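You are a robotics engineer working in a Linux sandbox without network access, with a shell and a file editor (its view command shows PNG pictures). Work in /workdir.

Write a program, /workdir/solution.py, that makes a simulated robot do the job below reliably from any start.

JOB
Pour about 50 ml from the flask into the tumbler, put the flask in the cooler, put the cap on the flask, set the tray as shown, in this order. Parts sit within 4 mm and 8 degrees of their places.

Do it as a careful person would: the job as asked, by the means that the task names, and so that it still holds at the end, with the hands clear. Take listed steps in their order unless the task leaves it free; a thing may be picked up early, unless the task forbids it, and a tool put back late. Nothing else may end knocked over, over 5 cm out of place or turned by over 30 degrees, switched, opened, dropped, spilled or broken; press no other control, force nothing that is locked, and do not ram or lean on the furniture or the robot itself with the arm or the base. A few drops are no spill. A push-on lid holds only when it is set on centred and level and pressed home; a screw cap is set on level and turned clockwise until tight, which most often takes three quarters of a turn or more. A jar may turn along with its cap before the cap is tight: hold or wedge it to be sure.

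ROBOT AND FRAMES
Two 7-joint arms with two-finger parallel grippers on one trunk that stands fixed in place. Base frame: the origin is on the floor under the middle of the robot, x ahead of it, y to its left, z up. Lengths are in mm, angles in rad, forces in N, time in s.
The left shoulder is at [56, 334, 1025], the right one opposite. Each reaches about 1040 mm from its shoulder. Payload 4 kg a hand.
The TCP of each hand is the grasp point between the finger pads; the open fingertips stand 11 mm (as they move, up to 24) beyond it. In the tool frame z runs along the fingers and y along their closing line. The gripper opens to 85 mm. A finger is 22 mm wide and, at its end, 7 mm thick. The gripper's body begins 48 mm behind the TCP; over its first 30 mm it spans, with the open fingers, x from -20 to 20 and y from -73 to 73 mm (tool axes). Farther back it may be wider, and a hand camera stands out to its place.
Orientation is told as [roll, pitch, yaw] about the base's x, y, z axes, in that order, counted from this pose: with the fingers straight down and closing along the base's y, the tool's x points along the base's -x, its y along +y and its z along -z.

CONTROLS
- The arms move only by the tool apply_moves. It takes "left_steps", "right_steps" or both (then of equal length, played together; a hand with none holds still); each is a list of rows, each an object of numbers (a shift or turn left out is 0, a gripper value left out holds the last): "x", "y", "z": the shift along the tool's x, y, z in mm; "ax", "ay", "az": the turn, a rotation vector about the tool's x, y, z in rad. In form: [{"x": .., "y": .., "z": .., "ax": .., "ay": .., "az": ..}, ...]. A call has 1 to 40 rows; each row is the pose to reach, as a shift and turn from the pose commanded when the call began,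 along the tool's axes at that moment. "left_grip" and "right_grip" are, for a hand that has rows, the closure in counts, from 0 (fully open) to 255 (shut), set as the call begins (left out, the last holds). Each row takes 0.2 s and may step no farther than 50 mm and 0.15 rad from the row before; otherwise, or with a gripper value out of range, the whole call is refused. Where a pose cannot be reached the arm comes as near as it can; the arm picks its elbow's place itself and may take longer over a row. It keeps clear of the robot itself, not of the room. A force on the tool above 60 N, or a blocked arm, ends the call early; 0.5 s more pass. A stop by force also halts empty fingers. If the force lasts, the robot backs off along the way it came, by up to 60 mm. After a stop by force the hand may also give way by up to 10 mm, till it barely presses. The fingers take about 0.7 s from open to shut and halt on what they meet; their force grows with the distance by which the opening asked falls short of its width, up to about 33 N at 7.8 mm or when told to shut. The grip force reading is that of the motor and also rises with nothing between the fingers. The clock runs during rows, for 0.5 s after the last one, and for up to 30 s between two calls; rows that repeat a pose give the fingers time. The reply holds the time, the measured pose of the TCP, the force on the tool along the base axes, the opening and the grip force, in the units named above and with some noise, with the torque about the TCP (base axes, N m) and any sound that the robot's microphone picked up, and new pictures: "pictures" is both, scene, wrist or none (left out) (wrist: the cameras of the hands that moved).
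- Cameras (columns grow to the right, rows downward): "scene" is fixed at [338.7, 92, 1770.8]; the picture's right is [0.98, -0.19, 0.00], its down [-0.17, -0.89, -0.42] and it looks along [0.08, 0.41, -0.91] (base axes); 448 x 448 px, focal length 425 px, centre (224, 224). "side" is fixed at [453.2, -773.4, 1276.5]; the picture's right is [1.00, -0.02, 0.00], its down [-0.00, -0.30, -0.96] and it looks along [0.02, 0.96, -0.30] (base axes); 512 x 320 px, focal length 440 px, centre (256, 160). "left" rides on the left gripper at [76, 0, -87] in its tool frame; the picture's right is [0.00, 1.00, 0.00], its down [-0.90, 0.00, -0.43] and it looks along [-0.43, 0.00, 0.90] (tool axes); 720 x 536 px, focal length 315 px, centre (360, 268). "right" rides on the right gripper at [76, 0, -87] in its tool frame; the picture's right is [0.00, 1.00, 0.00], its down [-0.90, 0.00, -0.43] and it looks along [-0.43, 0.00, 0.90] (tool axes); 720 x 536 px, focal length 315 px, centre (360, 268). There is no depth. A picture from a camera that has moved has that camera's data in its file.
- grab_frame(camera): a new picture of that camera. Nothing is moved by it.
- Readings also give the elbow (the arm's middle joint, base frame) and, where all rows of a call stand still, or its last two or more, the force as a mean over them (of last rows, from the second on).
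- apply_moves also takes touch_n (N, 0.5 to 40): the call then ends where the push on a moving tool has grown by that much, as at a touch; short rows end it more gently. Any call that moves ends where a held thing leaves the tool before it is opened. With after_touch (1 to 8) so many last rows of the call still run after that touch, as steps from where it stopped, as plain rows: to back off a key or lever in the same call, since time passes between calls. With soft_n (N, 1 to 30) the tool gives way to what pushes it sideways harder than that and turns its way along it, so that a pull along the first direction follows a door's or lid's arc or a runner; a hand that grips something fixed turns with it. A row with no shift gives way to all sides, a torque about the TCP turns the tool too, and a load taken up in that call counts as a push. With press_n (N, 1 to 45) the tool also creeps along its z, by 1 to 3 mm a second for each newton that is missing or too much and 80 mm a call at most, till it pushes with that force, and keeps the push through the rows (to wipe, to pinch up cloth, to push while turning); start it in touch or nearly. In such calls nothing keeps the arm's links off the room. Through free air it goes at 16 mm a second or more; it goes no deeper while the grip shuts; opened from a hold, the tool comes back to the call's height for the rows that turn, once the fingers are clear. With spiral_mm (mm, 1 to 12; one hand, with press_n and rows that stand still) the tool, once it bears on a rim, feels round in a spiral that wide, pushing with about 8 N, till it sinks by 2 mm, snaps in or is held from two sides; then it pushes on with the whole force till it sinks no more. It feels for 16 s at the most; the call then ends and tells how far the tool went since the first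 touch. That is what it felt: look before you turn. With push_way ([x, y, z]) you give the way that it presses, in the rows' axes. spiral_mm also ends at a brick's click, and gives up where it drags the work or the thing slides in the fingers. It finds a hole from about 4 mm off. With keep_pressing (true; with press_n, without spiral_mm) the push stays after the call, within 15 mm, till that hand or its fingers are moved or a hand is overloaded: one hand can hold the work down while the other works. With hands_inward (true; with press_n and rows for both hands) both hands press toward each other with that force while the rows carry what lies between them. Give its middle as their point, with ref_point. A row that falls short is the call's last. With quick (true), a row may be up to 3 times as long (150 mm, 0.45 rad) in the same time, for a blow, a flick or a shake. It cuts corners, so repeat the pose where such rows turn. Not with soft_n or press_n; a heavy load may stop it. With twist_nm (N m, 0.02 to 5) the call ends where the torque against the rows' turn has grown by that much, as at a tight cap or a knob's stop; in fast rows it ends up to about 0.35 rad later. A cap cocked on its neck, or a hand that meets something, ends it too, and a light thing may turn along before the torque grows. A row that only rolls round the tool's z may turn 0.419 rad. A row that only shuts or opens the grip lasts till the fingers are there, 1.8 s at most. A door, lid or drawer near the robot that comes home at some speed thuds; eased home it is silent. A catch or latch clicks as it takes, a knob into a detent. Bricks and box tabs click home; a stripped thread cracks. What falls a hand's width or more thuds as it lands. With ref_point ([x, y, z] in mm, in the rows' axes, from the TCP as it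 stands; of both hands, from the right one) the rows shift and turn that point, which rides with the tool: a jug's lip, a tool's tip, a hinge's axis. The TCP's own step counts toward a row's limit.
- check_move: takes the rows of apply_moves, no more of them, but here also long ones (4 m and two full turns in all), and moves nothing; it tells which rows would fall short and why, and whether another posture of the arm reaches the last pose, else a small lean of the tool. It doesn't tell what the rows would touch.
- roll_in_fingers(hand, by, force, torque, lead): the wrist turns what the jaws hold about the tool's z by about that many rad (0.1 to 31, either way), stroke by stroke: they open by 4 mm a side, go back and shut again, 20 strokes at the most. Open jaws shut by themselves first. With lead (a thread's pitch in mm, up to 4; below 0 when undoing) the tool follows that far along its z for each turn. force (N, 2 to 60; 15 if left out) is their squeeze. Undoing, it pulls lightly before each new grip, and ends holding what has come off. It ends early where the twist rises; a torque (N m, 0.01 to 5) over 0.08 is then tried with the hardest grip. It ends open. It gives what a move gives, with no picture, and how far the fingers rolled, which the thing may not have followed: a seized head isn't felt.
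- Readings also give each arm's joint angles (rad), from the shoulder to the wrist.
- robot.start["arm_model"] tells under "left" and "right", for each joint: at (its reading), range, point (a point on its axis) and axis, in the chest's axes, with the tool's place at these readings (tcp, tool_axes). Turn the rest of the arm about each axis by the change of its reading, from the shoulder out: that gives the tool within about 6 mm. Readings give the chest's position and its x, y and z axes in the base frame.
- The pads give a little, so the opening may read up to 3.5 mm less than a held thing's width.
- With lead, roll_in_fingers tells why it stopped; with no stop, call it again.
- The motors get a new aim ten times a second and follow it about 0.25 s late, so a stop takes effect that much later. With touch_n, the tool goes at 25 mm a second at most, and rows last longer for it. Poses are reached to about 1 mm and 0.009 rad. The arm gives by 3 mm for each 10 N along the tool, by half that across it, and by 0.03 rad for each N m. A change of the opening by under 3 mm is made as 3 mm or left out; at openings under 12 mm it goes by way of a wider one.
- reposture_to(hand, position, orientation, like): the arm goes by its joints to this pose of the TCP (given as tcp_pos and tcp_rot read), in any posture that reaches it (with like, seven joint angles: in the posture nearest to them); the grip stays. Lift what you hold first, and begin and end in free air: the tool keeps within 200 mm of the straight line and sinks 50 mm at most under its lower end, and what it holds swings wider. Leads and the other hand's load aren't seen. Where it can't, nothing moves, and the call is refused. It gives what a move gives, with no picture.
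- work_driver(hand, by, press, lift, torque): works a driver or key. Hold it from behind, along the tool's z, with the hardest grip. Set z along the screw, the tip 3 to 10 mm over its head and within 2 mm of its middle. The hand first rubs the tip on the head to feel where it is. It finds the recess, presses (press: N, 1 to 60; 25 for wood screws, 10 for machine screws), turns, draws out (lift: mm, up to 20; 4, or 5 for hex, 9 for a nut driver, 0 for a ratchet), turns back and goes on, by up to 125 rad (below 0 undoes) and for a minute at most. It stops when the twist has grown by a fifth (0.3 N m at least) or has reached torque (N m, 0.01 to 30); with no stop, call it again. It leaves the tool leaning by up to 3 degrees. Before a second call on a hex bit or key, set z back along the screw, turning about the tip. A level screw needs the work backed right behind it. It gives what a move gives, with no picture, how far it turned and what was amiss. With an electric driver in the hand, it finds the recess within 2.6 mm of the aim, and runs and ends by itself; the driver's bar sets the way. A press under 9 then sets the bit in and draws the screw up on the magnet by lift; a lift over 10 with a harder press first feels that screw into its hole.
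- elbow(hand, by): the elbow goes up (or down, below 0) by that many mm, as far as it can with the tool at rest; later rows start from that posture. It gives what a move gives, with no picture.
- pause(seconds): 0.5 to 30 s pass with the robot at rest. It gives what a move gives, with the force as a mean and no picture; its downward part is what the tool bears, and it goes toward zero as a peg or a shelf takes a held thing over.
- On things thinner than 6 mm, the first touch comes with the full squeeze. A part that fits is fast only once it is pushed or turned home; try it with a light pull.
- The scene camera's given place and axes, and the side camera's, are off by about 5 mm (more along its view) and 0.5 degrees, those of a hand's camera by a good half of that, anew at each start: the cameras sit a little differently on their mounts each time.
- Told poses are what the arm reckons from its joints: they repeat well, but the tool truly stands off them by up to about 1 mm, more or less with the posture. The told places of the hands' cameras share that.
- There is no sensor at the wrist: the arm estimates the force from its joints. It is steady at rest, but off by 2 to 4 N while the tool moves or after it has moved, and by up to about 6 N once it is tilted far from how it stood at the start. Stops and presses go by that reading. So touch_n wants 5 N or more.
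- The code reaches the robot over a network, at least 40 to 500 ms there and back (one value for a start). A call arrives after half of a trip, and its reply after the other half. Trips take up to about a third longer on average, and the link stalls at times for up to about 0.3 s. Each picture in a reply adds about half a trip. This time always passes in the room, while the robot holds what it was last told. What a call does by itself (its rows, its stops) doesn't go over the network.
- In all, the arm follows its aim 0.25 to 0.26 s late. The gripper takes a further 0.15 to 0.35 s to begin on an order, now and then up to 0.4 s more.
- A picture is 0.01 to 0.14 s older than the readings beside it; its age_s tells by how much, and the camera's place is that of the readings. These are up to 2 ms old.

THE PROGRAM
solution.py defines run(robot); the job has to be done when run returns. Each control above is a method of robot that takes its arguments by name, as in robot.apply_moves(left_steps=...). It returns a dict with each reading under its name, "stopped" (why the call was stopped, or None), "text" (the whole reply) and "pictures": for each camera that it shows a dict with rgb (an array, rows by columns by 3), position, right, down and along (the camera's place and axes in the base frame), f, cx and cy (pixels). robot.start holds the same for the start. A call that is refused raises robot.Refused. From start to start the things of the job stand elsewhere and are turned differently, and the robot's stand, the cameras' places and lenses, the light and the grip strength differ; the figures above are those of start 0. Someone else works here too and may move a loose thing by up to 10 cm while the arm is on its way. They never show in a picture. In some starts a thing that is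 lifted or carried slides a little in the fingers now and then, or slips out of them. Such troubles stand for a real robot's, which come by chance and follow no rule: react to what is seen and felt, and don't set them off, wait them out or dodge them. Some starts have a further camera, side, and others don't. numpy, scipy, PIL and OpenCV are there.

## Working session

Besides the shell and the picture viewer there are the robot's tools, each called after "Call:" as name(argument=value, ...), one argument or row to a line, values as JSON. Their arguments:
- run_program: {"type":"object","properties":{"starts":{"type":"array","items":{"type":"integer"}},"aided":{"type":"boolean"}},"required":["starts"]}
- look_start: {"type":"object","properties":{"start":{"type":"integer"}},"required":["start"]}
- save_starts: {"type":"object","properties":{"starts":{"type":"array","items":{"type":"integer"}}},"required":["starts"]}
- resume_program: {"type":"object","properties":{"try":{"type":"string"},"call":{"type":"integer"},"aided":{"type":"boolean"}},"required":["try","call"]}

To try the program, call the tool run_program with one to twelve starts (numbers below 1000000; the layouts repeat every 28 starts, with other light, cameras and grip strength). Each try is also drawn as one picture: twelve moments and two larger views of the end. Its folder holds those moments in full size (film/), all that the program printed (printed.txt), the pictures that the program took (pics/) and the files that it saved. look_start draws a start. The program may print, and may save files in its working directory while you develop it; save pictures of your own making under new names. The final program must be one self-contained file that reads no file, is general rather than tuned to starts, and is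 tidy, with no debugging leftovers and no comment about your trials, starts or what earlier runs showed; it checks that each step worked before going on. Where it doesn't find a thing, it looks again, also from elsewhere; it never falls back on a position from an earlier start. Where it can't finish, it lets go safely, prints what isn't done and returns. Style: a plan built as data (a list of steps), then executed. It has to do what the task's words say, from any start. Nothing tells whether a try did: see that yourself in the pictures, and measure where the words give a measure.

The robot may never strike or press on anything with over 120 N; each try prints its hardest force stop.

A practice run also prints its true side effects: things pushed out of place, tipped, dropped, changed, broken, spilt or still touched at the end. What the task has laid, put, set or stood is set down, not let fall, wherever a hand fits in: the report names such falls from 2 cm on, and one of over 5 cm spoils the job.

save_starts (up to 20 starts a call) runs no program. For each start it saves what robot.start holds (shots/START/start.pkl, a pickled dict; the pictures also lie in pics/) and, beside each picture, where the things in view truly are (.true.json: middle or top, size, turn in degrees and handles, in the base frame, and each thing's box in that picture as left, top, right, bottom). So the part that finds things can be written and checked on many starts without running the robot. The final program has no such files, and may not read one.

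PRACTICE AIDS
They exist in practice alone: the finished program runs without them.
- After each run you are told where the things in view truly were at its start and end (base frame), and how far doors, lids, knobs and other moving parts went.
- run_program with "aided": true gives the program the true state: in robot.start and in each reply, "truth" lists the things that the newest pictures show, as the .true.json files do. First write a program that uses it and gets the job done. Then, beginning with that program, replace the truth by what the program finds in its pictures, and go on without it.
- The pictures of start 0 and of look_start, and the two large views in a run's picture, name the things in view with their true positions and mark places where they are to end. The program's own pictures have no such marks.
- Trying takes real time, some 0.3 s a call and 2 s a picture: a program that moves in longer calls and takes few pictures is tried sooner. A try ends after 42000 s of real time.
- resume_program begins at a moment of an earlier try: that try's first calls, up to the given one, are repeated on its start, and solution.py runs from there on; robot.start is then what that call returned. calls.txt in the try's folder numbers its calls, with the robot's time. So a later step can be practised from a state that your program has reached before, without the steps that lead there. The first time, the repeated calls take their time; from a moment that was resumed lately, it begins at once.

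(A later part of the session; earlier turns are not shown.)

```bash
cd /workdir; ls; wc -l src/*.py; cat src/a_geom.py src/b_shapes.py
```

```text
an.py
ba.py
ba2.py
ba3.py
c1.py
c10.py
c2.py
c3.py
c4.py
c5.py
c6.py
c7.py
c8.py
c9.py
col1.py
dev.py
ed.py
ex1.py
ex2.py
ex3.py
fake.py
lg.py
lib0.py
meas.py
mont.py
pics
runs
shots
solution.py
src
start0
t_dbg.py
t_prec.py
t_run.py
t_survey.py
tmp
truth.py
vw.py
  235 src/a_geom.py
  104 src/b_shapes.py
  202 src/c_fit.py
  130 src/d_find.py
  265 src/e_motion.py
  183 src/f_scene.py
  264 src/g_job.py
  135 src/h_pour.py
   69 src/z_plan.py
 1587 total
import functools
import itertools
from typing import NamedTuple

import cv2
import numpy as np
from scipy.spatial.transform import Rotation

# ---------------------------------------------------------------- geometry

TABLE = 740.0
UP = np.array([0.0, 0.0, 1.0])


def unit(v):
    return v / (np.linalg.norm(v, axis=-1, keepdims=True) + 1e-12)


def wrap(angle):
    return (angle + np.pi) % (2 * np.pi) - np.pi


def frame(pos=(0, 0, 0), rot=(0, 0, 0)):
    """A 4 x 4 pose from a position and a rotation vector or matrix."""
    pose = np.eye(4)
    rot = np.asarray(rot, float)
    pose[:3, :3] = rot if rot.ndim == 2 else cv2.Rodrigues(rot)[0]
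    pose[:3, 3] = pos
    return pose


def upright(x, y, z, yaw=0.0):
    return frame((x, y, z), (0, 0, yaw))


def inverse(pose):
    return np.linalg.inv(pose)


def apply(pose, points):
    return np.asarray(points, float) @ pose[:3, :3].T + pose[:3, 3]


def unapply(pose, points):
    return (np.asarray(points, float) - pose[:3, 3]) @ pose[:3, :3]


def shifted(pose, by):
    return frame(by) @ pose


def raised(pose, height):
    return shifted(pose, UP * height)


def turned(pose, rotvec, pivot):
    return frame(pivot, rotvec) @ frame(-np.asarray(pivot)) @ pose


def rotvec_of(matrix):
    return Rotation.from_matrix(matrix[:3, :3]).as_rotvec()


def yaw_of(pose):
    return np.arctan2(pose[1, 0], pose[0, 0])


def tilt_of(pose):
    return np.arccos(np.clip(pose[2, 2], -1, 1))


def gap(a, b):
    return np.linalg.norm(a[:3, 3] - b[:3, 3])


class Prism:
    """A rounded rectangle (half sides `half`, corner radius `r`) drawn out from z0 to z1.

    With no sides it is a cylinder or cone, with no radius a box, with a `wall` hollow.
    `edges` names the lines that show in a picture: t top, i inner top, f inner foot,
    b bottom, s sides. In capitals they show only where a dark wall meets a bright level face.
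    d is the rim of a dark top. They show only to an eye that is off the axis by an angle within `seen`.
    """

    def __init__(self, z0, z1, r=0.0, r_top=None, half=(0, 0), wall=None, at=(0, 0), rot=(0, 0, 0),
                 lift=0.0, edges="tbs", clear=False, seen=(0, 4)):
        self.z0, self.z1, self.r = z0, z1, r
        self.slope = 0.0 if r_top is None else (r_top - r) / (z1 - z0)
        self.half = np.array(half, float)
        self.wall, self.edges, self.clear, self.seen = wall, edges, clear, seen
        self.pose = frame((*at, lift), rot)
        self.middle = apply(self.pose, (0, 0, (z0 + z1) / 2))
        self.reach = np.hypot(np.hypot(*half) + max(r, r_top or 0), (z1 - z0) / 2)
        self.core, self.normal = self._contour()

    def _contour(self):
        core, normal = [], []
        signs = np.array([(1, 1), (-1, 1), (-1, -1), (1, -1), (1, 1)])
        for k in range(4):
            a, b = signs[k] * self.half, signs[k + 1] * self.half
            count = int(np.ceil(self.r ** 0.5 * 2.5))
            for t in (np.arange(count) + 0.5) / max(count, 1):
                core.append(a)
                normal.append((k + t) * np.pi / 2)
            count = int(np.linalg.norm(b - a) ** 0.7 * 0.9)
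            for t in (np.arange(count) + 0.5) / max(count, 1):
                core.append(a + t * (b - a))
                normal.append((k + 1) * np.pi / 2)
        normal = np.array(normal)
        return np.c_[core, np.zeros(len(core))], np.c_[np.cos(normal), np.sin(normal), 0 * normal]

    def radius(self, z):
        return self.r + self.slope * (z - self.z0)

    def ring(self, z, inset=0.0):
        return self.core + self.normal * (self.radius(z) - inset) + UP * z

    def outside(self, p):
        qx, qy = np.abs(p[..., 0]) - self.half[0], np.abs(p[..., 1]) - self.half[1]
        flat = np.hypot(np.maximum(qx, 0), np.maximum(qy, 0)) + np.minimum(np.maximum(qx, qy), 0)
        return flat - self.radius(np.clip(p[..., 2], self.z0, self.z1))

    def distance(self, points):
        """Signed distance of points (in the owner's frame) from the solid."""
        p = unapply(self.pose, points)
        side = self.outside(p)
        if self.wall:
            side = np.maximum(side, -side - self.wall)
        end = np.maximum(self.z0 - p[..., 2], p[..., 2] - self.z1)
        return np.hypot(np.maximum(side, 0), np.maximum(end, 0)) + np.minimum(np.maximum(side, end), 0)

    def hides(self, points, eye, margin):
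        """Which points the solid, grown by margin, hides from the eye."""
        p = unapply(self.pose, points)
        d = unapply(self.pose, eye) - p
        dz = np.where(np.abs(d[:, 2]) < 1e-6, 1e-6, d[:, 2])
        ta, tb = (self.z0 - margin - p[:, 2]) / dz, (self.z1 + margin - p[:, 2]) / dz
        t0, t1 = np.maximum(np.minimum(ta, tb), 0), np.minimum(np.maximum(ta, tb), 1)
        flat = np.hypot(d[:, 0], d[:, 1]) + 1e-9
        nearest = -(p[:, 0] * d[:, 0] + p[:, 1] * d[:, 1]) / flat ** 2
        span = (np.hypot(*self.half) + margin + 1) / flat
        lo, hi = np.clip(nearest - span, t0, t1), np.clip(nearest + span, t0, t1)
        t = np.c_[t0, t1, lo[:, None] + (hi - lo)[:, None] * np.linspace(0, 1, 9 if self.half.any() else 3)]
        side = self.outside(p[:, None] + t[..., None] * d[:, None])
        hit = (t1 > t0) & (side.min(1) < margin)
        return hit & (side.max(1) > -self.wall - margin) if self.wall else hit

    def lines(self, eye):
        """Rows of (point, tangent, way to the brighter side or 0) on the lines seen from the eye."""
        eye = unapply(self.pose, eye)
        if not self.seen[0] <= np.arctan2(np.hypot(*eye[:2]), eye[2] - self.z1) <= self.seen[1]:
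            return np.zeros((0, 9))
        along = np.cross(UP, self.normal)
        out = []
        for code in self.edges.replace("s", ""):
            inner, top = code in "iIfF", code in "tTiId"
            p = self.ring(self.z1 if top else self.z0, self.wall if inner else 0)
            outward = -self.normal if inner else self.normal
            facing = ((outward - UP * self.slope) * unit(eye - p)).sum(1)
            if code.isupper():
                keep, bright = facing > 0.12, -outward if top else outward
            else:
                open_end = eye[2] > self.z1 if top else eye[2] < self.z0
                keep, bright = (facing > 0) | open_end | self.clear, outward * (code == "d")
            out.append(np.c_[p, along, bright][keep])
        if "s" in self.edges:
            count = max(2, int((self.z1 - self.z0) ** 0.7))
            z = self.z0 + (np.arange(count) + 0.5) / count * (self.z1 - self.z0)
            for corner in {(sx * self.half[0], sy * self.half[1]) for sx in (1, -1) for sy in (1, -1)}:
                d = eye[:2] - corner
                cosine = self.radius(eye[2]) / np.linalg.norm(d)
                for sign in (1, -1) if abs(cosine) < 0.98 else ():
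                    angle = np.arctan2(d[1], d[0]) + sign * np.arccos(cosine)
                    n = np.array([np.cos(angle), np.sin(angle), 0])
                    if (n[:2] * corner >= 0).all():
                        p = np.array([*corner, 0]) + n * self.radius(z)[:, None] + UP * z[:, None]
                        out.append(np.c_[p, 0 * p + unit(UP + n * self.slope), 0 * p])
        rows = np.vstack(out + [np.zeros((0, 9))])
        rot = self.pose[:3, :3].T
        return np.c_[apply(self.pose, rows[:, :3]), rows[:, 3:6] @ rot, rows[:, 6:] @ rot]

    def skin(self, spacing):
        """Points spread over the outer wall."""
        ring = np.arange(0, len(self.core), max(1, int(spacing / 3)))
        heights = np.linspace(self.z0, self.z1, int((self.z1 - self.z0) / spacing) + 2)
        return apply(self.pose, np.vstack([self.ring(z)[ring] for z in heights]))


class Body:
    """A rigid thing made of prisms, and where it is."""

    def __init__(self, kind, parts, pose):
        self.kind, self.parts, self.pose = kind, parts, pose

    @property
    def pos(self):
        return self.pose[:3, 3]

    def at(self, pose):
        return Body(self.kind, self.parts, pose)

    def distance(self, points, within=30.0):
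        """Distance of each point from the body, capped at `within`."""
        p = unapply(self.pose, points)
        out = np.full(p.shape[:-1], within)
        for part in self.parts:
            near = ((p - part.middle) ** 2).sum(-1) < (part.reach + within) ** 2
            if near.any():
                out[near] = np.minimum(out[near], part.distance(p[near]))
        return out

    def hides(self, points, eye, margin):
        p, eye = unapply(self.pose, points), unapply(self.pose, eye)
        ray = unit(p - eye)
        hidden = np.zeros(len(p), bool)
        for part in self.parts:
            to = part.middle - eye
            near = (to @ to - (ray @ to) ** 2 < (part.reach + 3) ** 2) & ~hidden
            if not part.clear and near.any():
                hidden[near] = part.hides(p[near], eye, margin)
        return hidden

    def lines(self, eye, others=()):
        """The body's lines in the base frame, without what it or the others hide."""
        local_eye = unapply(self.pose, eye)
        rows = np.vstack([part.lines(local_eye) for part in self.parts])
        rot = self.pose[:3, :3].T
        rows = np.c_[apply(self.pose, rows[:, :3]), rows[:, 3:6] @ rot, rows[:, 6:] @ rot]
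        rows = rows[~self.hides(rows[:, :3], eye, -0.25)]
        for other in others:
            rows = rows[~other.hides(rows[:, :3], eye, 1.5)]
        return rows

    def skin(self, spacing=9.0):
        return np.vstack([part.skin(spacing) for part in self.parts])


# ---------------------------------------------------------------- the things and the hand

FLOOR = 8.0
SEATS = {"near saucer": (-98.0, -41.0), "far saucer": (-98.0, 41.0), "pot": (100.0, -40.0),
         "picks": (115.0, 48.0), "cooler": (52.0, 40.0), "near tube": (-37.0, -24.0),
         "far tube": (-37.0, 24.0), "handle": (0.0, 0.0)}
LEG = 68.0


def tray_parts():
    parts = [Prism(0, FLOOR, half=(145, 90), edges=""),
             Prism(FLOOR, 17, half=(145, 90), wall=5, edges="tIF"),
             Prism(FLOOR, 40, half=(31, 31), wall=3, at=SEATS["cooler"], edges="t"),
             Prism(FLOOR, 20, 17.7, wall=3.4, at=SEATS["picks"], edges="TIFB")]
    parts += [Prism(FLOOR, 13, 34.4, wall=4.5, at=SEATS[seat], edges="TIFB")
              for seat in ("near saucer", "far saucer", "pot")]
    parts += [Prism(FLOOR, 36, 8.85, wall=4.95, at=SEATS[seat], edges="tisb") for seat in ("near tube", "far tube")]
    parts += [Prism(FLOOR, 26, 9.95, wall=4.5, at=(0, y), edges="ti") for y in (-LEG, LEG)]
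    return parts


def rod(a, b, r=0.0, **shape):
    """A prism from a to b, which differ in y and z only."""
    a, b = np.array(a, float), np.array(b, float)
    return Prism(0, np.linalg.norm(b - a), r, at=a[:2], lift=a[2],
                 rot=(np.arctan2(a[1] - b[1], b[2] - a[2]), 0, 0), **shape)


def handle_parts():
    parts = [rod((0, -42, 165), (0, 42, 165), 10.3)]
    for side in (1, -1):
        bend = [(0, side * (44 + 24 * np.cos(a)), 141 + 24 * np.sin(a)) for a in np.linspace(0, np.pi / 2, 5)]
        parts.append(Prism(0, 141, 4.7, at=(0, side * LEG), edges="sb"))
        parts += [rod(a, b, 4.7, edges="s") for a, b in zip(bend, bend[1:])]
    return parts


SHAPES = {
    "tray": tray_parts(),
    "neighbours": [Prism(0, 140, half=(150, 300), at=(x, 0)) for x in (-635, 635)]
    + [Prism(0, 280, half=(150, 120), at=(x, 180)) for x in (-635, 635)] + [Prism(0, 900, half=(800, 50), at=(0, 305))],
    "unexplored": [Prism(0, 185, half=(700, 400)), Prism(0, 280, half=(700, 150), at=(0, 340))]
    + [Prism(0, 280, half=(150, 150), at=(x, 200)) for x in (-610, 610)],
    "table": [Prism(-20, 0, 30, half=(430, 195), edges="t")],
    "leaflet": [rod((0, 0.5, 0.5), (0, 134, 264.5), half=(210, 0.5)),
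                Prism(0, 240, half=(208, 32), at=(0, 160), edges=""), Prism(0, 120, half=(208, 32), at=(0, 96), edges="")],
    "flask": [Prism(0, 90, 9, half=(16, 16), edges="", clear=True), Prism(90, 116, 27, 14, edges="", clear=True),
              Prism(116, 138, 14, edges="", clear=True), Prism(115, 116, 13.9, edges="d", clear=True, seen=(0, 0.25)),
              Prism(87, 88, 9, half=(16, 16), edges="t", clear=True, seen=(0, 0.25))],
    "juice": [Prism(-1, 0, 7.5, half=(16, 16), edges="d", clear=True)],
    "saucer": [Prism(0, 12, 28.7, edges="bs"), Prism(12, 15.6, 28.7, wall=3.3, edges="tI")],
    "cup": [Prism(0, 67.6, 22.6, 27, edges="tbs")],
    "tumbler": [Prism(0, 57, 22.6, 26.2, edges="", clear=True), Prism(57, 65.6, 26.5, wall=0.3, edges="tb", clear=True),
                Prism(65.6, 68, 26.7, edges="", clear=True)],
    "pot": [Prism(0, 36, 28.5, wall=3.1, edges="tisb")],
    "lid": [Prism(0, 6.5, 25, edges=""), Prism(6.5, 11.4, 28.6), Prism(11.4, 19, 5.8, edges="s"),
            Prism(19, 30, 8.6, edges="ts")],
    "picks": [Prism(0, 39.3, 13.5, edges="tsb"), Prism(39.3, 58, 8, edges="")],
    "cap": [Prism(0, 16.5, 18.4)],
    "stirrer": [Prism(0, 88, 3.25, edges="sb"), Prism(88, 106.4, 6.1)],
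    "handle": handle_parts(),
    "block": [Prism(0, 32, half=(38, 85))],
}


def make(kind, pose):
    return Body(kind, SHAPES[kind], pose)


def filled_flask(pose, level):
    """The glass hardly shows: the flask is known by its neck from above, and else by the top of its juice."""
    juice = Prism(level - 1, level, 7.5, half=(16, 16), edges="d", clear=True, seen=(0.25, 4))
    return Body("flask", SHAPES["flask"] + [juice], pose)


def fingertip(opening):
    """How far the fingertips stand beyond the TCP."""
    return 11 + 57 * (np.sqrt(1 - (opening / 114 - 0.1045) ** 2) - 0.767)


@functools.cache
def hand_parts(opening):
    """The gripper as its own camera sees it, in the tool frame."""
    tip, y = fingertip(opening), opening / 2
    parts = [Prism(-100, -47, half=(9, 22), edges=""), Prism(-100, -68, half=(15, 42), edges="")]
    for side in (1, -1):
        parts += [Prism(tip - 37.5, tip, half=(11, 3.5), at=(0, side * (y + 3.5))),
                  Prism(tip - 38, tip - 6, half=(9, 3.5), at=(0, side * (y + 10.5)), edges=""),
                  Prism(tip - 51, tip - 36, half=(14, 14), at=(0, side * (y + 16)), edges=""),
                  rod((0, side * (y + 24), tip - 44), (0, side * (54 + y * 0.27), -70 - y * 0.45), half=(14, 7), edges=""),
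                  rod((0, side * (y + 7), tip - 40), (0, side * 13, -84), half=(19.5, 7), edges="")]
    return parts


@functools.cache
def hand_skin(opening):
    """Points on the gripper, its camera and the wrist, in the tool frame."""
    gripper = [part.skin(7.0) for part in hand_parts(opening)]
    rear = [Prism(-119, -82, half=(14, 19), at=(-41, 0)), Prism(-113, -81, half=(17, 13), at=(84, 0)),
            Prism(-125, -105, half=(17, 6), at=(52, 0)), Prism(-166, -138, half=(22, 46), at=(58, 0)),
            Prism(-230, -100, 39), Prism(-355, -230, 50)]
    return np.vstack(gripper + [part.skin(14.0) for part in rear])
```

```bash
cd /workdir; cat src/c_fit.py src/d_find.py
```

```text
# ---------------------------------------------------------------- fitting shapes to pictures

CLOUD = np.vstack([np.zeros(6), np.random.default_rng(0).uniform(-1, 1, (1500, 6))])


def tool_pose(reading, hand):
    rot = Rotation.from_euler("xyz", reading[hand + "_tcp_rot"]).as_matrix() @ np.diag([-1.0, 1.0, -1.0])
    return frame(reading[hand + "_tcp_pos"], rot)


class Camera:
    """What is learnt about a camera: the error of its mount, and the table's colour in its pictures."""

    def __init__(self):
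        self.mount, self.grey = np.eye(4), None


class View:
    """A picture with its camera's place, and the hand that stands in it."""

    def __init__(self, picture, camera, hand=None):
        self.rgb = np.asarray(picture["rgb"])
        self.smooth = cv2.GaussianBlur(np.sqrt(self.rgb.astype(np.float32) / 255), (0, 0), 0.7)
        axes = np.array([picture[k] for k in ("right", "down", "along")], float).T
        self.told = frame(picture["position"], Rotation.from_matrix(axes).as_matrix())
        self.camera, self.hand = camera, hand
        self.f, self.centre = picture["f"], np.array([picture["cx"], picture["cy"]]) - 0.5

    def tones(self):
        """Lightness, red less green and green less blue, all as logarithms."""
        r, g, b = np.moveaxis(2 * np.log(self.smooth + 0.02), -1, 0)
        return np.dstack([(r + g + b) / 3, r - g, g - b])

    @property
    def pose(self):
        return self.told @ self.camera.mount

    @property
    def eye(self):
        return self.pose[:3, 3]

    def project(self, points):
        p = unapply(self.pose, points)
        return self.centre + self.f * p[..., :2] / np.maximum(p[..., 2:], 1e-3)

    def shows(self, pixels, border=3):
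        return ((pixels > border) & (pixels < np.array(self.rgb.shape[1::-1]) - 1 - border)).all(-1)

    def uncovered(self, bodies):
        """1 for the pixels that neither the hand nor these bodies cover."""
        mask = np.ones(self.rgb.shape[:2], np.uint8)
        for body in list(bodies) + ([self.hand] if self.hand else []):
            for part in body.parts:
                points = apply(body.pose, part.skin(20.0))
                pixels = self.project(points[unapply(self.pose, points)[:, 2] > 15])
                if len(pixels) > 2 and not part.clear:
                    cv2.fillConvexPoly(mask, cv2.convexHull(pixels.astype(np.int32)), 0)
        return np.pad(cv2.erode(mask, np.ones((5, 5)))[1:-1, 1:-1], 1).astype(np.float32)

    def sample(self, image, pixels):
        pixels = pixels.astype(np.float32)
        return cv2.remap(image, pixels[..., 0], pixels[..., 1], cv2.INTER_LINEAR, borderMode=cv2.BORDER_REPLICATE)


class Trace:
    """A body's lines in one view, with the strength of the picture's edges across them."""

    STEP = 0.5

    def __init__(self, view, body, others, reach, select=None):
        rows = body.lines(view.eye, list(others) + ([view.hand] if view.hand else []))
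        if select:
            rows = rows[select(rows)]
        rows = rows[view.shows(view.project(rows[:, :3]))]
        self.view, self.points = view, rows[:, :3]
        self.pixels = view.project(self.points)
        along = unit(view.project(self.points + rows[:, 3:6] * 0.1) - self.pixels)
        self.normal = along[:, ::-1] * (1, -1)
        self.bright = np.sign(((view.project(self.points + rows[:, 6:] * 0.1) - self.pixels) * self.normal).sum(1))
        camera = view.pose
        p = unapply(camera, self.points)
        slope = np.c_[self.normal, -(self.normal * p[:, :2]).sum(1) / p[:, 2]] * view.f / p[:, 2:]
        self.push = slope @ camera[:3, :3].T
        self.scale = view.f / p[:, 2]
        count = int(np.ceil(reach / self.STEP)) + 2
        self.offsets = np.arange(-count, count + 1) * self.STEP
        self.strength = np.zeros((len(rows), len(self.offsets)))
        if len(rows):
            line = self.pixels[:, None] + self.offsets[:, None] * self.normal[:, None]
            profile = sum(view.sample(view.smooth, line + along[:, None] * k) for k in (-1, 0, 1)) / 3
            change = np.gradient(profile, self.STEP, axis=1)
            light = change.mean(-1)
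            strength = np.sqrt(light ** 2 + 4 * change.var(-1))
            self.strength = np.where(self.bright[:, None] * light < 0, 0, strength)

    def __len__(self):
        return len(self.points)

    def jacobian(self, pivot):
        """Pixels across each line for a shift of the body and for a turn about the pivot."""
        return np.c_[self.push, np.cross(self.points - pivot, self.push)]

    def match(self, spread):
        """Offset and weight of the likeliest edge across each point."""
        s = self.strength
        peak = (s[:, 1:-1] >= s[:, :-2]) & (s[:, 1:-1] > s[:, 2:])
        merit = peak * np.minimum(s[:, 1:-1], 0.04) * np.exp(-0.5 * (self.offsets[1:-1] / spread) ** 2)
        best = merit.argmax(1) + 1
        a, b, c = (s[np.arange(len(s)), best + k] for k in (-1, 0, 1))
        offset = self.offsets[best] + self.STEP * np.clip(0.5 * (a - c) / (a - 2 * b + c - 1e-9), -1, 1)
        return offset, (merit.max(1) > 0) * np.clip((b - 0.004) / 0.012, 0, 1)


def solve_step(jacobian, offset, weight, sigma, so_far, spread):
    """A robust least-squares step, with each value drawn back to 0 as by its sigma."""
    prior = 1 / np.maximum(sigma, 1e-7) ** 2
    step = np.zeros(len(sigma))
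    for _ in range(4):
        w = weight / (1 + ((offset - jacobian @ step) / (0.5 * spread)) ** 2) ** 2
        normal = (jacobian.T * w) @ jacobian + np.diag(prior)
        step = np.linalg.solve(normal, jacobian.T @ (w * offset) - prior * so_far)
    return step, normal


def support(traces):
    """The share of the traced points that have an edge close by."""
    found = 0.0
    for trace in traces:
        offset, weight = trace.match(1.5)
        found += (weight * np.exp(-0.5 * (offset / 0.9) ** 2)).sum()
    return found / (sum(map(len, traces)) + 8)


def fit(body, views, sigma, others=(), axes=np.eye(3), pivot=None, reach=4.0):
    """Move a body onto the edges in the views; gives it and its support.

    sigma tells how far it may shift along and turn about the axes (through the pivot).
    """
    pivot = body.pos if pivot is None else pivot
    sigma, total = np.array(sigma, float), np.zeros(6)
    free = sigma > 0
    basis = np.kron(np.eye(2), axes)[:, free]
    start = body.pose
    scales = [view.f / np.linalg.norm(view.eye - body.pos) for view in views]
    for spread in (None, 2.0, 1.5, 1.0, 1.0, 0.8):
        traces = [Trace(view, body, others, 1.5 * reach * scale if spread is None else 4)
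                  for view, scale in zip(views, scales)]
        traces = [trace for trace in traces if len(trace) > 3]
        if not traces:
            return body, 0.0
        jacobians = [trace.jacobian(pivot + axes @ total[:3]) @ basis for trace in traces]
        if spread is None:
            total[free] = best_guess(traces, jacobians, sigma[free], reach)
        else:
            offset, weight = np.hstack([trace.match(spread) for trace in traces])
            total[free] += solve_step(np.vstack(jacobians), offset, weight, sigma[free], total[free], spread)[0]
        body = body.at(shifted(turned(start, axes @ total[3:], pivot), axes @ total[:3]))
    return body, support([Trace(trace.view, body, others, 3) for trace in traces])


def best_guess(traces, jacobians, sigma, reach):
    """The step, out of a cloud of steps, that puts the lines on the strongest edges."""
    lever = np.sqrt((np.vstack(jacobians) ** 2).mean(0)) / np.mean([trace.scale.mean() for trace in traces])
    span = np.minimum(2 * sigma, reach / np.maximum(1.5 * lever, 1e-6))
    steps = CLOUD[:, :len(sigma)] * span
    merit = -0.01 * ((steps / sigma) ** 2).sum(1) * sum(map(len, traces))
    for trace, jacobian in zip(traces, jacobians):
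        s = np.clip(trace.strength / 0.03, 0, 1)
        s = cv2.GaussianBlur(s.astype(np.float32), (0, 1), 1.5)
        every = max(1, len(trace) // 150)
        index = np.clip(np.rint((steps @ jacobian[::every].T - trace.offsets[0]) / trace.STEP), 0, s.shape[1] - 1)
        merit += every * s[np.arange(0, len(s), every), index.astype(int)].sum(1)
    return steps[merit.argmax()]


def calibrate(tray, views):
    """Fit the tray and the mounts of the cameras together; gives the tray and its support."""
    cameras = list(dict.fromkeys(view.camera for view in views))
    sigma = np.r_[4, 4, 0.01, 0.001, 0.001, 0.03, [3, 3, 3, 0.006, 0.006, 0.006] * len(cameras),
                  [0.3, 0.3, 0.3, 0.0005, 0.0005, 0.0005] * len(views)]
    total = np.zeros(len(sigma))
    for spread in (7, 6, 5, 4, 3, 2, 1.5, 1, 1):
        jacobians, matches = [], []
        for i, view in enumerate(views):
            trace = Trace(view, tray, (), 2 * spread)
            jacobian = np.zeros((len(trace), len(sigma) // 6, 6))
            own = 1 + cameras.index(view.camera)
            jacobian[:, 0] = trace.jacobian(tray.pos)
            jacobian[:, own] = -trace.jacobian(view.eye) @ np.kron(np.eye(2), view.pose[:3, :3])
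            jacobian[:, 1 + len(cameras) + i] = jacobian[:, own]
            jacobians.append(jacobian.reshape(-1, len(sigma)))
            matches.append(trace.match(spread))
        step = solve_step(np.vstack(jacobians), *np.hstack(matches), sigma, total, spread)[0]
        total += step
        steps = step.reshape(-1, 2, 3)
        tray = tray.at(shifted(turned(tray.pose, steps[0, 1], tray.pos), steps[0, 0]))
        for pose, change in zip([camera.mount for camera in cameras] + [view.told for view in views], steps[1:]):
            pose[:] = pose @ frame(*change)
    return tray, support([Trace(view, tray, (), 3) for view in views])


# ---------------------------------------------------------------- finding things by their colours

CELL = 2.0
# The range of each tone, counted from the table's.
COLOURS = {"grey": ((-0.55, 0.28), (-0.05, 0.05), (-0.07, 0.06)),
           "white": ((0.3, 2.0), (-0.04, 0.1), (-0.12, 0.08)),
           "bamboo": ((-0.5, 0.8), (0.13, 0.33), (0.16, 0.48)),
           "brown": ((-1.1, 0.1), (0.17, 0.58), (-0.06, 0.22)),
           "red": ((-1.5, -0.15), (0.22, 3.0), (-0.06, 0.45)),
           "wine": ((-4.0, -0.45), (0.03, 3.0), (-0.07, 0.25)),
           "blue": ((-4.0, 0.3), (-4.0, 0.05), (-3.0, -0.22)),
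           "mint": ((-0.2, 0.9), (-0.22, -0.06), (-0.1, 0.08)),
           "yellow": ((-1.3, 0.8), (0.12, 0.5), (0.5, 5.0))}
SOFTNESS = np.array([0.15, 0.04, 0.05], np.float32)


def patch(inner, outer, half=(0, 0), at=(0, 0)):
    """Level points that lie between two distances from a point or from a rectangle's rim."""
    step = 1.0 if max(half) < 50 else CELL
    x, y = np.meshgrid(*(np.arange(-h - max(outer, 0), h + max(outer, 0) + 0.1, step) for h in half))
    distance = Prism(0, 1, half=half).outside(np.dstack([x, y, 0 * x]))
    return np.dstack([x, y])[(distance >= inner) & (distance <= outer)] + at


# What tells each kind: (colour, weight, height, where).
SIGNS = {
    "tray": [("bamboo", 1, 12, patch(-90, -3, (145, 90))), ("bamboo", -1, 12, patch(6, 26, (145, 90)))],
    "table": [("grey", 1, 0, patch(-30, -4, (460, 225))), ("grey", -1, 0, patch(2, 12, (460, 225)))],
    "leaflet": [("white", 0.5, 8, patch(-9, 0, (208, 4), (0, 6))), ("white", -0.5, 0, patch(-9, 0, (208, 4), (0, -8))),
                ("white", 0.5, 60, np.vstack([patch(-9, 0, (4, 20), (x, 30)) for x in (-204, 204)])),
                ("white", -0.5, 60, np.vstack([patch(-9, 0, (4, 20), (x, 30)) for x in (-218, 218)]))],
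    "block": [("bamboo", 1, 32, patch(-40, -2, (38, 85))), ("bamboo", -0.7, 32, patch(12, 22, (38, 85))),
              ("brown", 0.5, 170, patch(-9, 0, (6, 38), (-18, 0)))],
    "saucer": [("brown", 1, 14, patch(0, 27)), ("brown", -1, 14, patch(33, 38))],
    "lid": [("brown", 1, 11, patch(0, 27)), ("brown", -1, 11, patch(33, 38))],
    "cup": [("blue", 1, 60, patch(23, 26)), ("blue", -0.7, 68, patch(30, 35))],
    "tumbler": [("red", 1.6, 61, patch(26, 27)), ("red", -1, 61, patch(32, 36))],
    "pot": [("mint", 1.2, 35, patch(26, 28)), ("mint", -0.7, 36, patch(32, 36))],
    "picks": [("white", 1.4, 38, patch(11.5, 13)), ("white", -0.7, 39, patch(17, 21)), ("white", -0.7, 50, patch(0, 6))],
    "cap": [("white", 1, 16, patch(0, 17)), ("white", -1, 16, patch(22, 27))],
    "juice": [("wine", 1, 0, patch(0, 22)), ("wine", -0.7, 0, patch(32, 38)), ("grey", -0.4, 0, patch(0, 22)),
              ("grey", 0.4, 0, patch(38, 46))],
    "stirrer": [("yellow", 1.2, 100, patch(0, 4.5)), ("yellow", -1, 100, patch(9, 13))],
}


def learn_grey(views, spots=None):
    """Take the table's colour from these spots on it, or else from the brighter pixels."""
    for camera in {view.camera for view in views}:
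        tones = []
        for view in (view for view in views if view.camera is camera):
            free = view.uncovered(())
            if spots is None:
                low, high = np.percentile(view.tones[..., 0], (60, 85))
                tones.append(view.tones[(view.tones[..., 0] > low) & (view.tones[..., 0] < high) & (free > 0)])
            else:
                pixels = view.project(spots)[None]
                tones.append(view.sample(view.tones, pixels)[view.sample(free, pixels) > 0.9])
        camera.grey = np.median(np.vstack(tones), axis=0)


def likeness(view, colour):
    low, high = np.array(COLOURS[colour], np.float32).T + view.camera.grey
    return np.clip(0.5 + np.minimum(view.tones - low, high - view.tones) / SOFTNESS, 0, 1).prod(-1)


def search(kind, views, middle, half, yaws=(0.0,), covers=(), count=1):
    """The best (merit, body) by colour, within `half` of the pose `middle` and turned from it by one of the yaws."""
    rim = int(max(np.linalg.norm(sign[3], axis=1).max() for sign in SIGNS[kind]) / CELL) + 2
    x, y = np.meshgrid(*(np.arange(-int(h / CELL) - rim, int(h / CELL) + rim + 1) * CELL for h in half))
    free = [view.uncovered(covers) for view in views]
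    alike = {colour: [likeness(view, colour) * mask for view, mask in zip(views, free)]
             for colour in {sign[0] for sign in SIGNS[kind]}}
    layers = {}
    for colour, height in {(sign[0], sign[2]) for sign in SIGNS[kind]}:
        pixels = [view.project(apply(middle, np.dstack([x, y, 0 * x + height]))) for view in views]
        layers[colour, height] = [sum(view.sample(image, where) for view, image, where in zip(views, images, pixels))
                                  for images in (alike[colour], free)]
    merit = np.zeros((len(yaws), *x.shape), np.float32)
    for i, yaw in enumerate(yaws):
        for colour, weight, height, points in SIGNS[kind]:
            cells = np.rint(points @ upright(0, 0, 0, yaw)[:2, :2].T / CELL).astype(int) + rim
            kernel = np.zeros((2 * rim + 1,) * 2, np.float32)
            np.add.at(kernel, (cells[:, 1], cells[:, 0]), 1 / len(cells))
            hits, seen = (cv2.filter2D(layer, -1, kernel) for layer in layers[colour, height])
            merit[i] += weight * hits / (seen + 0.2)
    inner = np.s_[rim:-rim, rim:-rim]
    best, turn, x, y = merit.max(0)[inner], merit.argmax(0)[inner], x[inner], y[inner]
    taken = np.zeros(best.shape, np.uint8)
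    for body in covers:
        cells = (unapply(middle, apply(body.pose, body.skin(20.0)))[:, :2] - (x[0, 0], y[0, 0])) / CELL
        cv2.fillConvexPoly(taken, cv2.convexHull(cells.astype(np.int32)), 1)
    best[cv2.dilate(taken, np.ones((9, 9))) > 0] = -9
    out = []
    for _ in range(count):
        at = np.unravel_index(best.argmax(), best.shape)
        out.append((float(best[at]), make(kind, middle @ upright(x[at], y[at], 0, yaws[turn[at]]))))
        best[np.hypot(x - x[at], y - y[at]) < rim * CELL * 0.7] = -9
    return out


def best_views(body, views, others, count=4):
    """The views that show most of a body."""
    def shown(view):
        points = body.lines(view.eye, [*others, view.hand] if view.hand else others)[:, :3]
        return view.shows(view.project(points)).sum() / np.linalg.norm(view.eye - body.pos)
    return sorted(views, key=shown, reverse=True)[:count]


def candidates(kind, views, middle, half, others):
    """(merit by colour, support by edges, body) for the likeliest places of a thing that stands on `middle`'s plane."""
    turns = {"block": np.arange(48) * np.pi / 24}.get(kind, (0.0,))
    if kind == "juice":
        found = [(merit, body.at(body.pose @ upright(0, 0, 0, yaw))) for level in (40, 52, 64, 76)
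                 for merit, body in search(kind, views, raised(middle, level), half, turns, others, 2)
                 for yaw in (0, 0.52, 1.05)]
    else:
        found = search(kind, views, middle, half, turns, others, 5)
    sigma = (5, 5, 6 if kind == "juice" else 0, 0, 0, {"juice": 0.15, "block": 0.05}.get(kind, 0))
    out = []
    for merit, body in found:
        if merit > 0.25:
            chosen = best_views(body, views, others)
            body, backing = fit(body, chosen, sigma, others, reach=7.0)
            rival = {"saucer": "lid", "lid": "saucer"}.get(kind)
            if not rival or fit(make(rival, body.pose), chosen, sigma, others)[1] < backing:
                out.append((merit, backing, body))
    return sorted(out, key=lambda choice: -choice[0] - 2 * choice[1])
```

```bash
cd /workdir; cat src/e_motion.py
```

```text
# ---------------------------------------------------------------- moving the arms

UPPER_ARM, FOREARM = 421.0, 314.0
NEAREST, FARTHEST, STEEPEST = 285.0, 712.0, 0.22
CAMERA, GAZE = np.array([76.0, 0.0, -87.0]), np.array([-0.24, 0.0, 0.97])
LEVELS = (0, 60, 100, 130, 160, 200, 240, 290, 340, 400)


class Trouble(Exception):
    """A step cannot go on as it was planned."""


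def hand_pose(pos, heading, lean, roll=0.0):
    """Camera side toward `heading`, fingers leaning that way by `lean` and sideways by `roll`."""
    return frame(pos, Rotation.from_euler("ZYX", [heading, -lean, np.pi + roll]).as_matrix())


def heading_of(pose):
    return np.arctan2(pose[0, 1], -pose[1, 1])


def reach_band(height):
    """Least and greatest level distance of the wrist from the shoulder; the upper arm never stands upright."""
    over_elbow = height - UPPER_ARM * np.cos(STEEPEST)
    past_elbow, near, far = np.sqrt(np.maximum(
        np.square([FOREARM, NEAREST, FARTHEST]) - np.square([over_elbow, height, height]), 0))
    return max(UPPER_ARM * np.sin(STEEPEST) + past_elbow, near), far


def blend(a, b, t, turn=None):
    """The pose part way from a to b, turning about the vertical by `turn` in all."""
    turn = wrap(heading_of(b) - heading_of(a)) if turn is None else turn
    rest = rotvec_of(a.T @ frame(rot=-UP * turn) @ b)
    rot = frame(rot=UP * turn * t) @ frame(rot=a[:3, :3]) @ frame(rot=rest * t)
    return frame(a[:3, 3] + (b[:3, 3] - a[:3, 3]) * t, rot[:3, :3])


def stride(a, b, step, swing):
    """How many rows it takes from a to b."""
    return max(gap(a, b) / step, np.linalg.norm(rotvec_of(a.T @ b)) / swing)


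def paced(poses, step, swing, ease=0):
    """Evenly timed poses along a chain of poses, easing in and out over `ease` rows."""
    lengths = np.r_[0, np.cumsum([stride(a, b, step, swing) + 1e-6 for a, b in zip(poses, poses[1:])])]
    for count in itertools.count(max(1, int(np.ceil(lengths[-1])))):
        speed = np.minimum(1, np.minimum(np.arange(1, count + 1), np.arange(count, 0, -1)) / (ease + 1))
        if speed.sum() >= lengths[-1]:
            break
    out = []
    for s in np.cumsum(speed) / speed.sum() * lengths[-1]:
        i = min(np.searchsorted(lengths, s) - 1, len(poses) - 2)
        out.append(blend(poses[i], poses[i + 1], (s - lengths[i]) / (lengths[i + 1] - lengths[i])))
    return out


def clearance(poses, points, bodies, cap=15.0):
    """The least distance, up to cap, of points carried through the poses from the bodies and the table."""
    cloud = np.vstack([apply(pose, points) for pose in poses])
    least = min(cap, cloud[:, 2].min() - TABLE)
    for body in bodies:
        least = min(least, body.distance(cloud, cap).min())
    return least


def crowding(poses, points, bodies):
    """A cost for each part of the bodies that the points come near; infinite if they all but touch."""
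    cloud = np.vstack([apply(pose, points) for pose in poses])
    cost = 0.0
    for body in bodies:
        local = unapply(body.pose, cloud)
        for part in body.parts:
            near = local[((local - part.middle) ** 2).sum(1) < (part.reach + 12) ** 2]
            least = part.distance(near).min(initial=12)
            if least < 1:
                return np.inf
            cost += 1.5 * (1 - least / 12) ** 2
    return cost


class Arm:
    """One arm: what it can reach, and its moves, grip and camera."""

    def __init__(self, robot, state, name):
        self.robot, self.state, self.name = robot, state, name
        model = robot.start["arm_model"][name]
        self.shoulder = np.add(model["point"][1], robot.start["chest position"])
        self.length = np.linalg.norm(np.subtract(model["tcp"], model["point"][5]))
        self.sense = np.sign(model["axis"][0][2])
        self.aim = self.pose
        self.camera = Camera()
        self.held = self.taken = None
        self.shunned = []
        self.heard = ""

    @property
    def pose(self):
        return tool_pose(self.state, self.name)

    @property
    def opening(self):
        return self.state[self.name + "_grip_width"]

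    @property
    def joints(self):
        return self.state[self.name + "_joint angles"]

    @property
    def wound(self):
        """Whether the joints have left the posture that the reckoning of reach counts on."""
        joints = self.joints
        return min(joints[1], joints[5]) < 0 or abs(joints[2]) > 1.6 or abs(joints[4]) > 2.4

    @property
    def home(self):
        bearing = 0.5 * np.sign(self.shoulder[1])
        return hand_pose(self.shoulder + (450 * np.cos(bearing), 450 * np.sin(bearing), 110), bearing, 0.0)

    def wrist(self, pose):
        return pose[:3, 3] - self.length * pose[:3, 2] - self.shoulder

    def bearing(self, pose):
        wrist = self.wrist(pose)
        return np.arctan2(wrist[1], wrist[0])

    def elbow(self, pose):
        """The elbow's highest place for a pose, from the shoulder."""
        wrist = self.wrist(pose)
        d = np.linalg.norm(wrist)
        cosine = np.clip((UPPER_ARM ** 2 + d ** 2 - FOREARM ** 2) / (2 * UPPER_ARM * d), -1, 1)
        return UPPER_ARM * (wrist / d * cosine + unit(UP - wrist * wrist[2] / d ** 2) * np.sqrt(1 - cosine ** 2))

    def twist(self, pose):
        """The heading counted from the arm's own direction: about what the wrist joints have to turn."""
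        return wrap(heading_of(pose) - self.bearing(pose))

    def strain(self, pose):
        """0 for a pose well within reach, 1 at the limit."""
        wrist = self.wrist(pose)
        flat = np.linalg.norm(wrist[:2])
        low, high = reach_band(wrist[2])
        if not low <= flat <= high or any(stride(pose, other, 15, 0.3) < 1 for other in self.shunned):
            return np.inf
        bend = np.arccos(np.clip(unit(wrist - self.elbow(pose)) @ pose[:3, 2], -1, 1))
        return max(0, 1 - (high - flat) / 60, 0.6 - (flat - low) / 80, (bend - 1.55) / 0.4, 0.7 - 1.5 * bend,
                   (abs(self.twist(pose)) - 1.3) / 1.1, (abs(self.bearing(pose)) - 1.6) / 0.6)

    def within_reach(self, pose):
        """The pose, moved level toward or away from the shoulder as far as the reach asks."""
        wrist = self.wrist(pose)
        flat = np.linalg.norm(wrist[:2])
        low, high = reach_band(wrist[2])
        return shifted(pose, [*(wrist[:2] / flat * (np.clip(flat, low + 1, high - 1) - flat)), 0])

    def bulk(self, opening=None, held=None):
        points = hand_skin(round(self.opening if opening is None else opening))
        return points if held is None else np.vstack([points, apply(held.pose, held.skin())])

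    def routes(self, goal, points, bodies, via):
        """Yield the lowest clear ways to the goal, straight or bent toward `via`, with the hand turning either way round.

        A way is a list of legs (up, across, down), each a chain of poses.
        """
        start = self.aim
        natural = self.bearing(goal) - self.bearing(start) + self.twist(goal) - self.twist(start)
        need = min(12, clearance([start, goal], points, bodies) - 1)
        for turn, detour in itertools.product((natural, natural - np.sign(natural) * 2 * np.pi), (0.0, 1.0)):
            for level in LEVELS:
                a, b = (raised(pose, max(0, max(TABLE + level, goal[2, 3]) - pose[2, 3])) for pose in (start, goal))
                count = int(max(abs(turn) / 0.25, stride(a, b, 30, 0.25), 6 * detour)) + 1
                across = [blend(a, b, t, turn) for t in np.linspace(0, 1, count + 1)]
                pull = detour * np.array([*(via - across[count // 2][:3, 3])[:2], 0])
                across = [shifted(pose, pull * np.sin(np.pi * i / count)) for i, pose in enumerate(across)]
                legs = [[self.within_reach(pose) for pose in paced(leg, 12, 0.08)]
                        for leg in ([start, a], across, [b, goal]) if stride(leg[0], leg[len(leg) // 2], 1, 0.01) > 0.5]
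                chain = [goal] + sum(legs, [])
                if clearance(chain[::5], points, bodies) >= need and clearance(chain, points, bodies) >= need:
                    yield legs
                    break

    def call(self, control, **arguments):
        try:
            reply = getattr(self.robot, control)(**arguments)
        except self.robot.Refused as refusal:
            raise Trouble(f"{control} was refused: {refusal}") from refusal
        self.state.update({key: value for key, value in reply.items() if key in self.state})
        self.heard += str(reply.get("heard") or "")
        return reply

    def rows(self, poses):
        back = inverse(self.aim)
        return [dict(zip(("x", "y", "z", "ax", "ay", "az"), map(float, (*step[:3, 3], *rotvec_of(step)))))
                for step in (back @ pose for pose in poses)]

    def can_follow(self, poses):
        """Ask the robot whether the arm gets through the poses."""
        reply = self.call("check_move", **{self.name + "_steps": self.rows(poses[::-(len(poses) // 40 + 1)][::-1])})
        return "short" not in reply["text"]

    def play(self, poses, opening=None, **options):
        """One call through the given poses. Rows count from the commanded pose, so that is kept track of."""
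        if opening is not None:
            options[self.name + "_grip"] = int(np.clip(round((85.7 - opening) / 0.337), 0, 255))
        reply = self.call("apply_moves", **{self.name + "_steps": self.rows(poses)}, **options)
        plain = not reply["stopped"] and "press_n" not in options and stride(poses[-1], self.pose, 4, 0.02) < 1
        self.aim = blend(poses[-1], self.pose, min(0.8, 0.2 + gap(self.aim, poses[-1]) / 300) if plain else 1.0)
        return reply

    def follow(self, legs, step=45.0, swing=0.13, ease=1, **options):
        """Go through chains of poses, slowing down at the end of each; gives the last reply."""
        poses = [self.aim]
        for leg in legs:
            poses += paced([poses[-1], *leg], step, swing, ease)
        poses = poses[1:] + poses[-1:]
        while True:
            count = sum(1 for _ in itertools.takewhile(
                lambda pose: np.linalg.norm(rotvec_of(self.aim.T @ pose)) < 2.9, poses[:40]))
            reply = self.play(poses[:count], **options)
            if reply["stopped"] or count == len(poses) or stride(self.aim, poses[count], 50, 0.15) > 1:
                return reply
            poses = poses[count:]

    def move(self, goal, step=20.0, **options):
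        """Go straight to the goal; tells whether nothing stopped the hand."""
        return not self.follow([[goal]], step, 0.06, **options)["stopped"]

    def rise(self, height, step=20.0):
        self.move(raised(self.aim, height), step)

    def grip(self, opening):
        self.play([self.aim], opening)

    def unwind(self):
        """Go home by the joints, into the posture with the elbow up and the wrist in mid-range."""
        home = self.home
        if self.pose[2, 3] < home[2, 3] - 30:
            self.move(self.within_reach(raised(self.aim, home[2, 3] - 20 - self.aim[2, 3])), 40)
        rot = Rotation.from_matrix(home[:3, :3] @ np.diag([-1.0, 1.0, -1.0])).as_euler("xyz")
        self.call("reposture_to", hand=self.name, position=home[:3, 3].tolist(), orientation=rot.tolist(),
                  like=[float(self.sense * self.bearing(home)), 0.3, 0.0, 1.3, 0.0, 1.55, 0.0])
        self.aim = self.pose

    def lift_elbow(self):
        sunk = self.shoulder[2] + self.elbow(self.pose)[2] - self.state[self.name + "_elbow"][2]
        if sunk > 30:
            self.call("elbow", hand=self.name, by=float(sunk))
            self.aim = blend(self.aim, self.pose, 0.5)

    def view(self):
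        picture = self.call("grab_frame", camera=self.name)["pictures"][self.name]
        return View(picture, self.camera, Body("hand", hand_parts(round(self.opening, 1)), self.pose))

    def vantages(self, spot, distance, heading=None, slant=0.2):
        """(cost, pose) for pictures of a spot from about that far, with the camera about that way round."""
        own = np.arctan2(*(spot - self.shoulder)[1::-1])
        out = []
        for turn, lean in itertools.product(np.arange(-6, 7) * 0.3, (0.0, 0.25, 0.5, 0.75, 1.0)):
            pose = hand_pose((0, 0, 0), own + turn, lean)
            pose = shifted(pose, spot - apply(pose, CAMERA + GAZE * distance))
            near = self.within_reach(pose)
            off = 0.1 * abs(turn) if heading is None else abs(wrap(own + turn - heading))
            out.append((gap(pose, near) / distance * 5 + self.strain(near) + 0.7 * off + (0.4 + slant) * abs(lean - slant), near))
        return sorted(out, key=lambda choice: choice[0])
```

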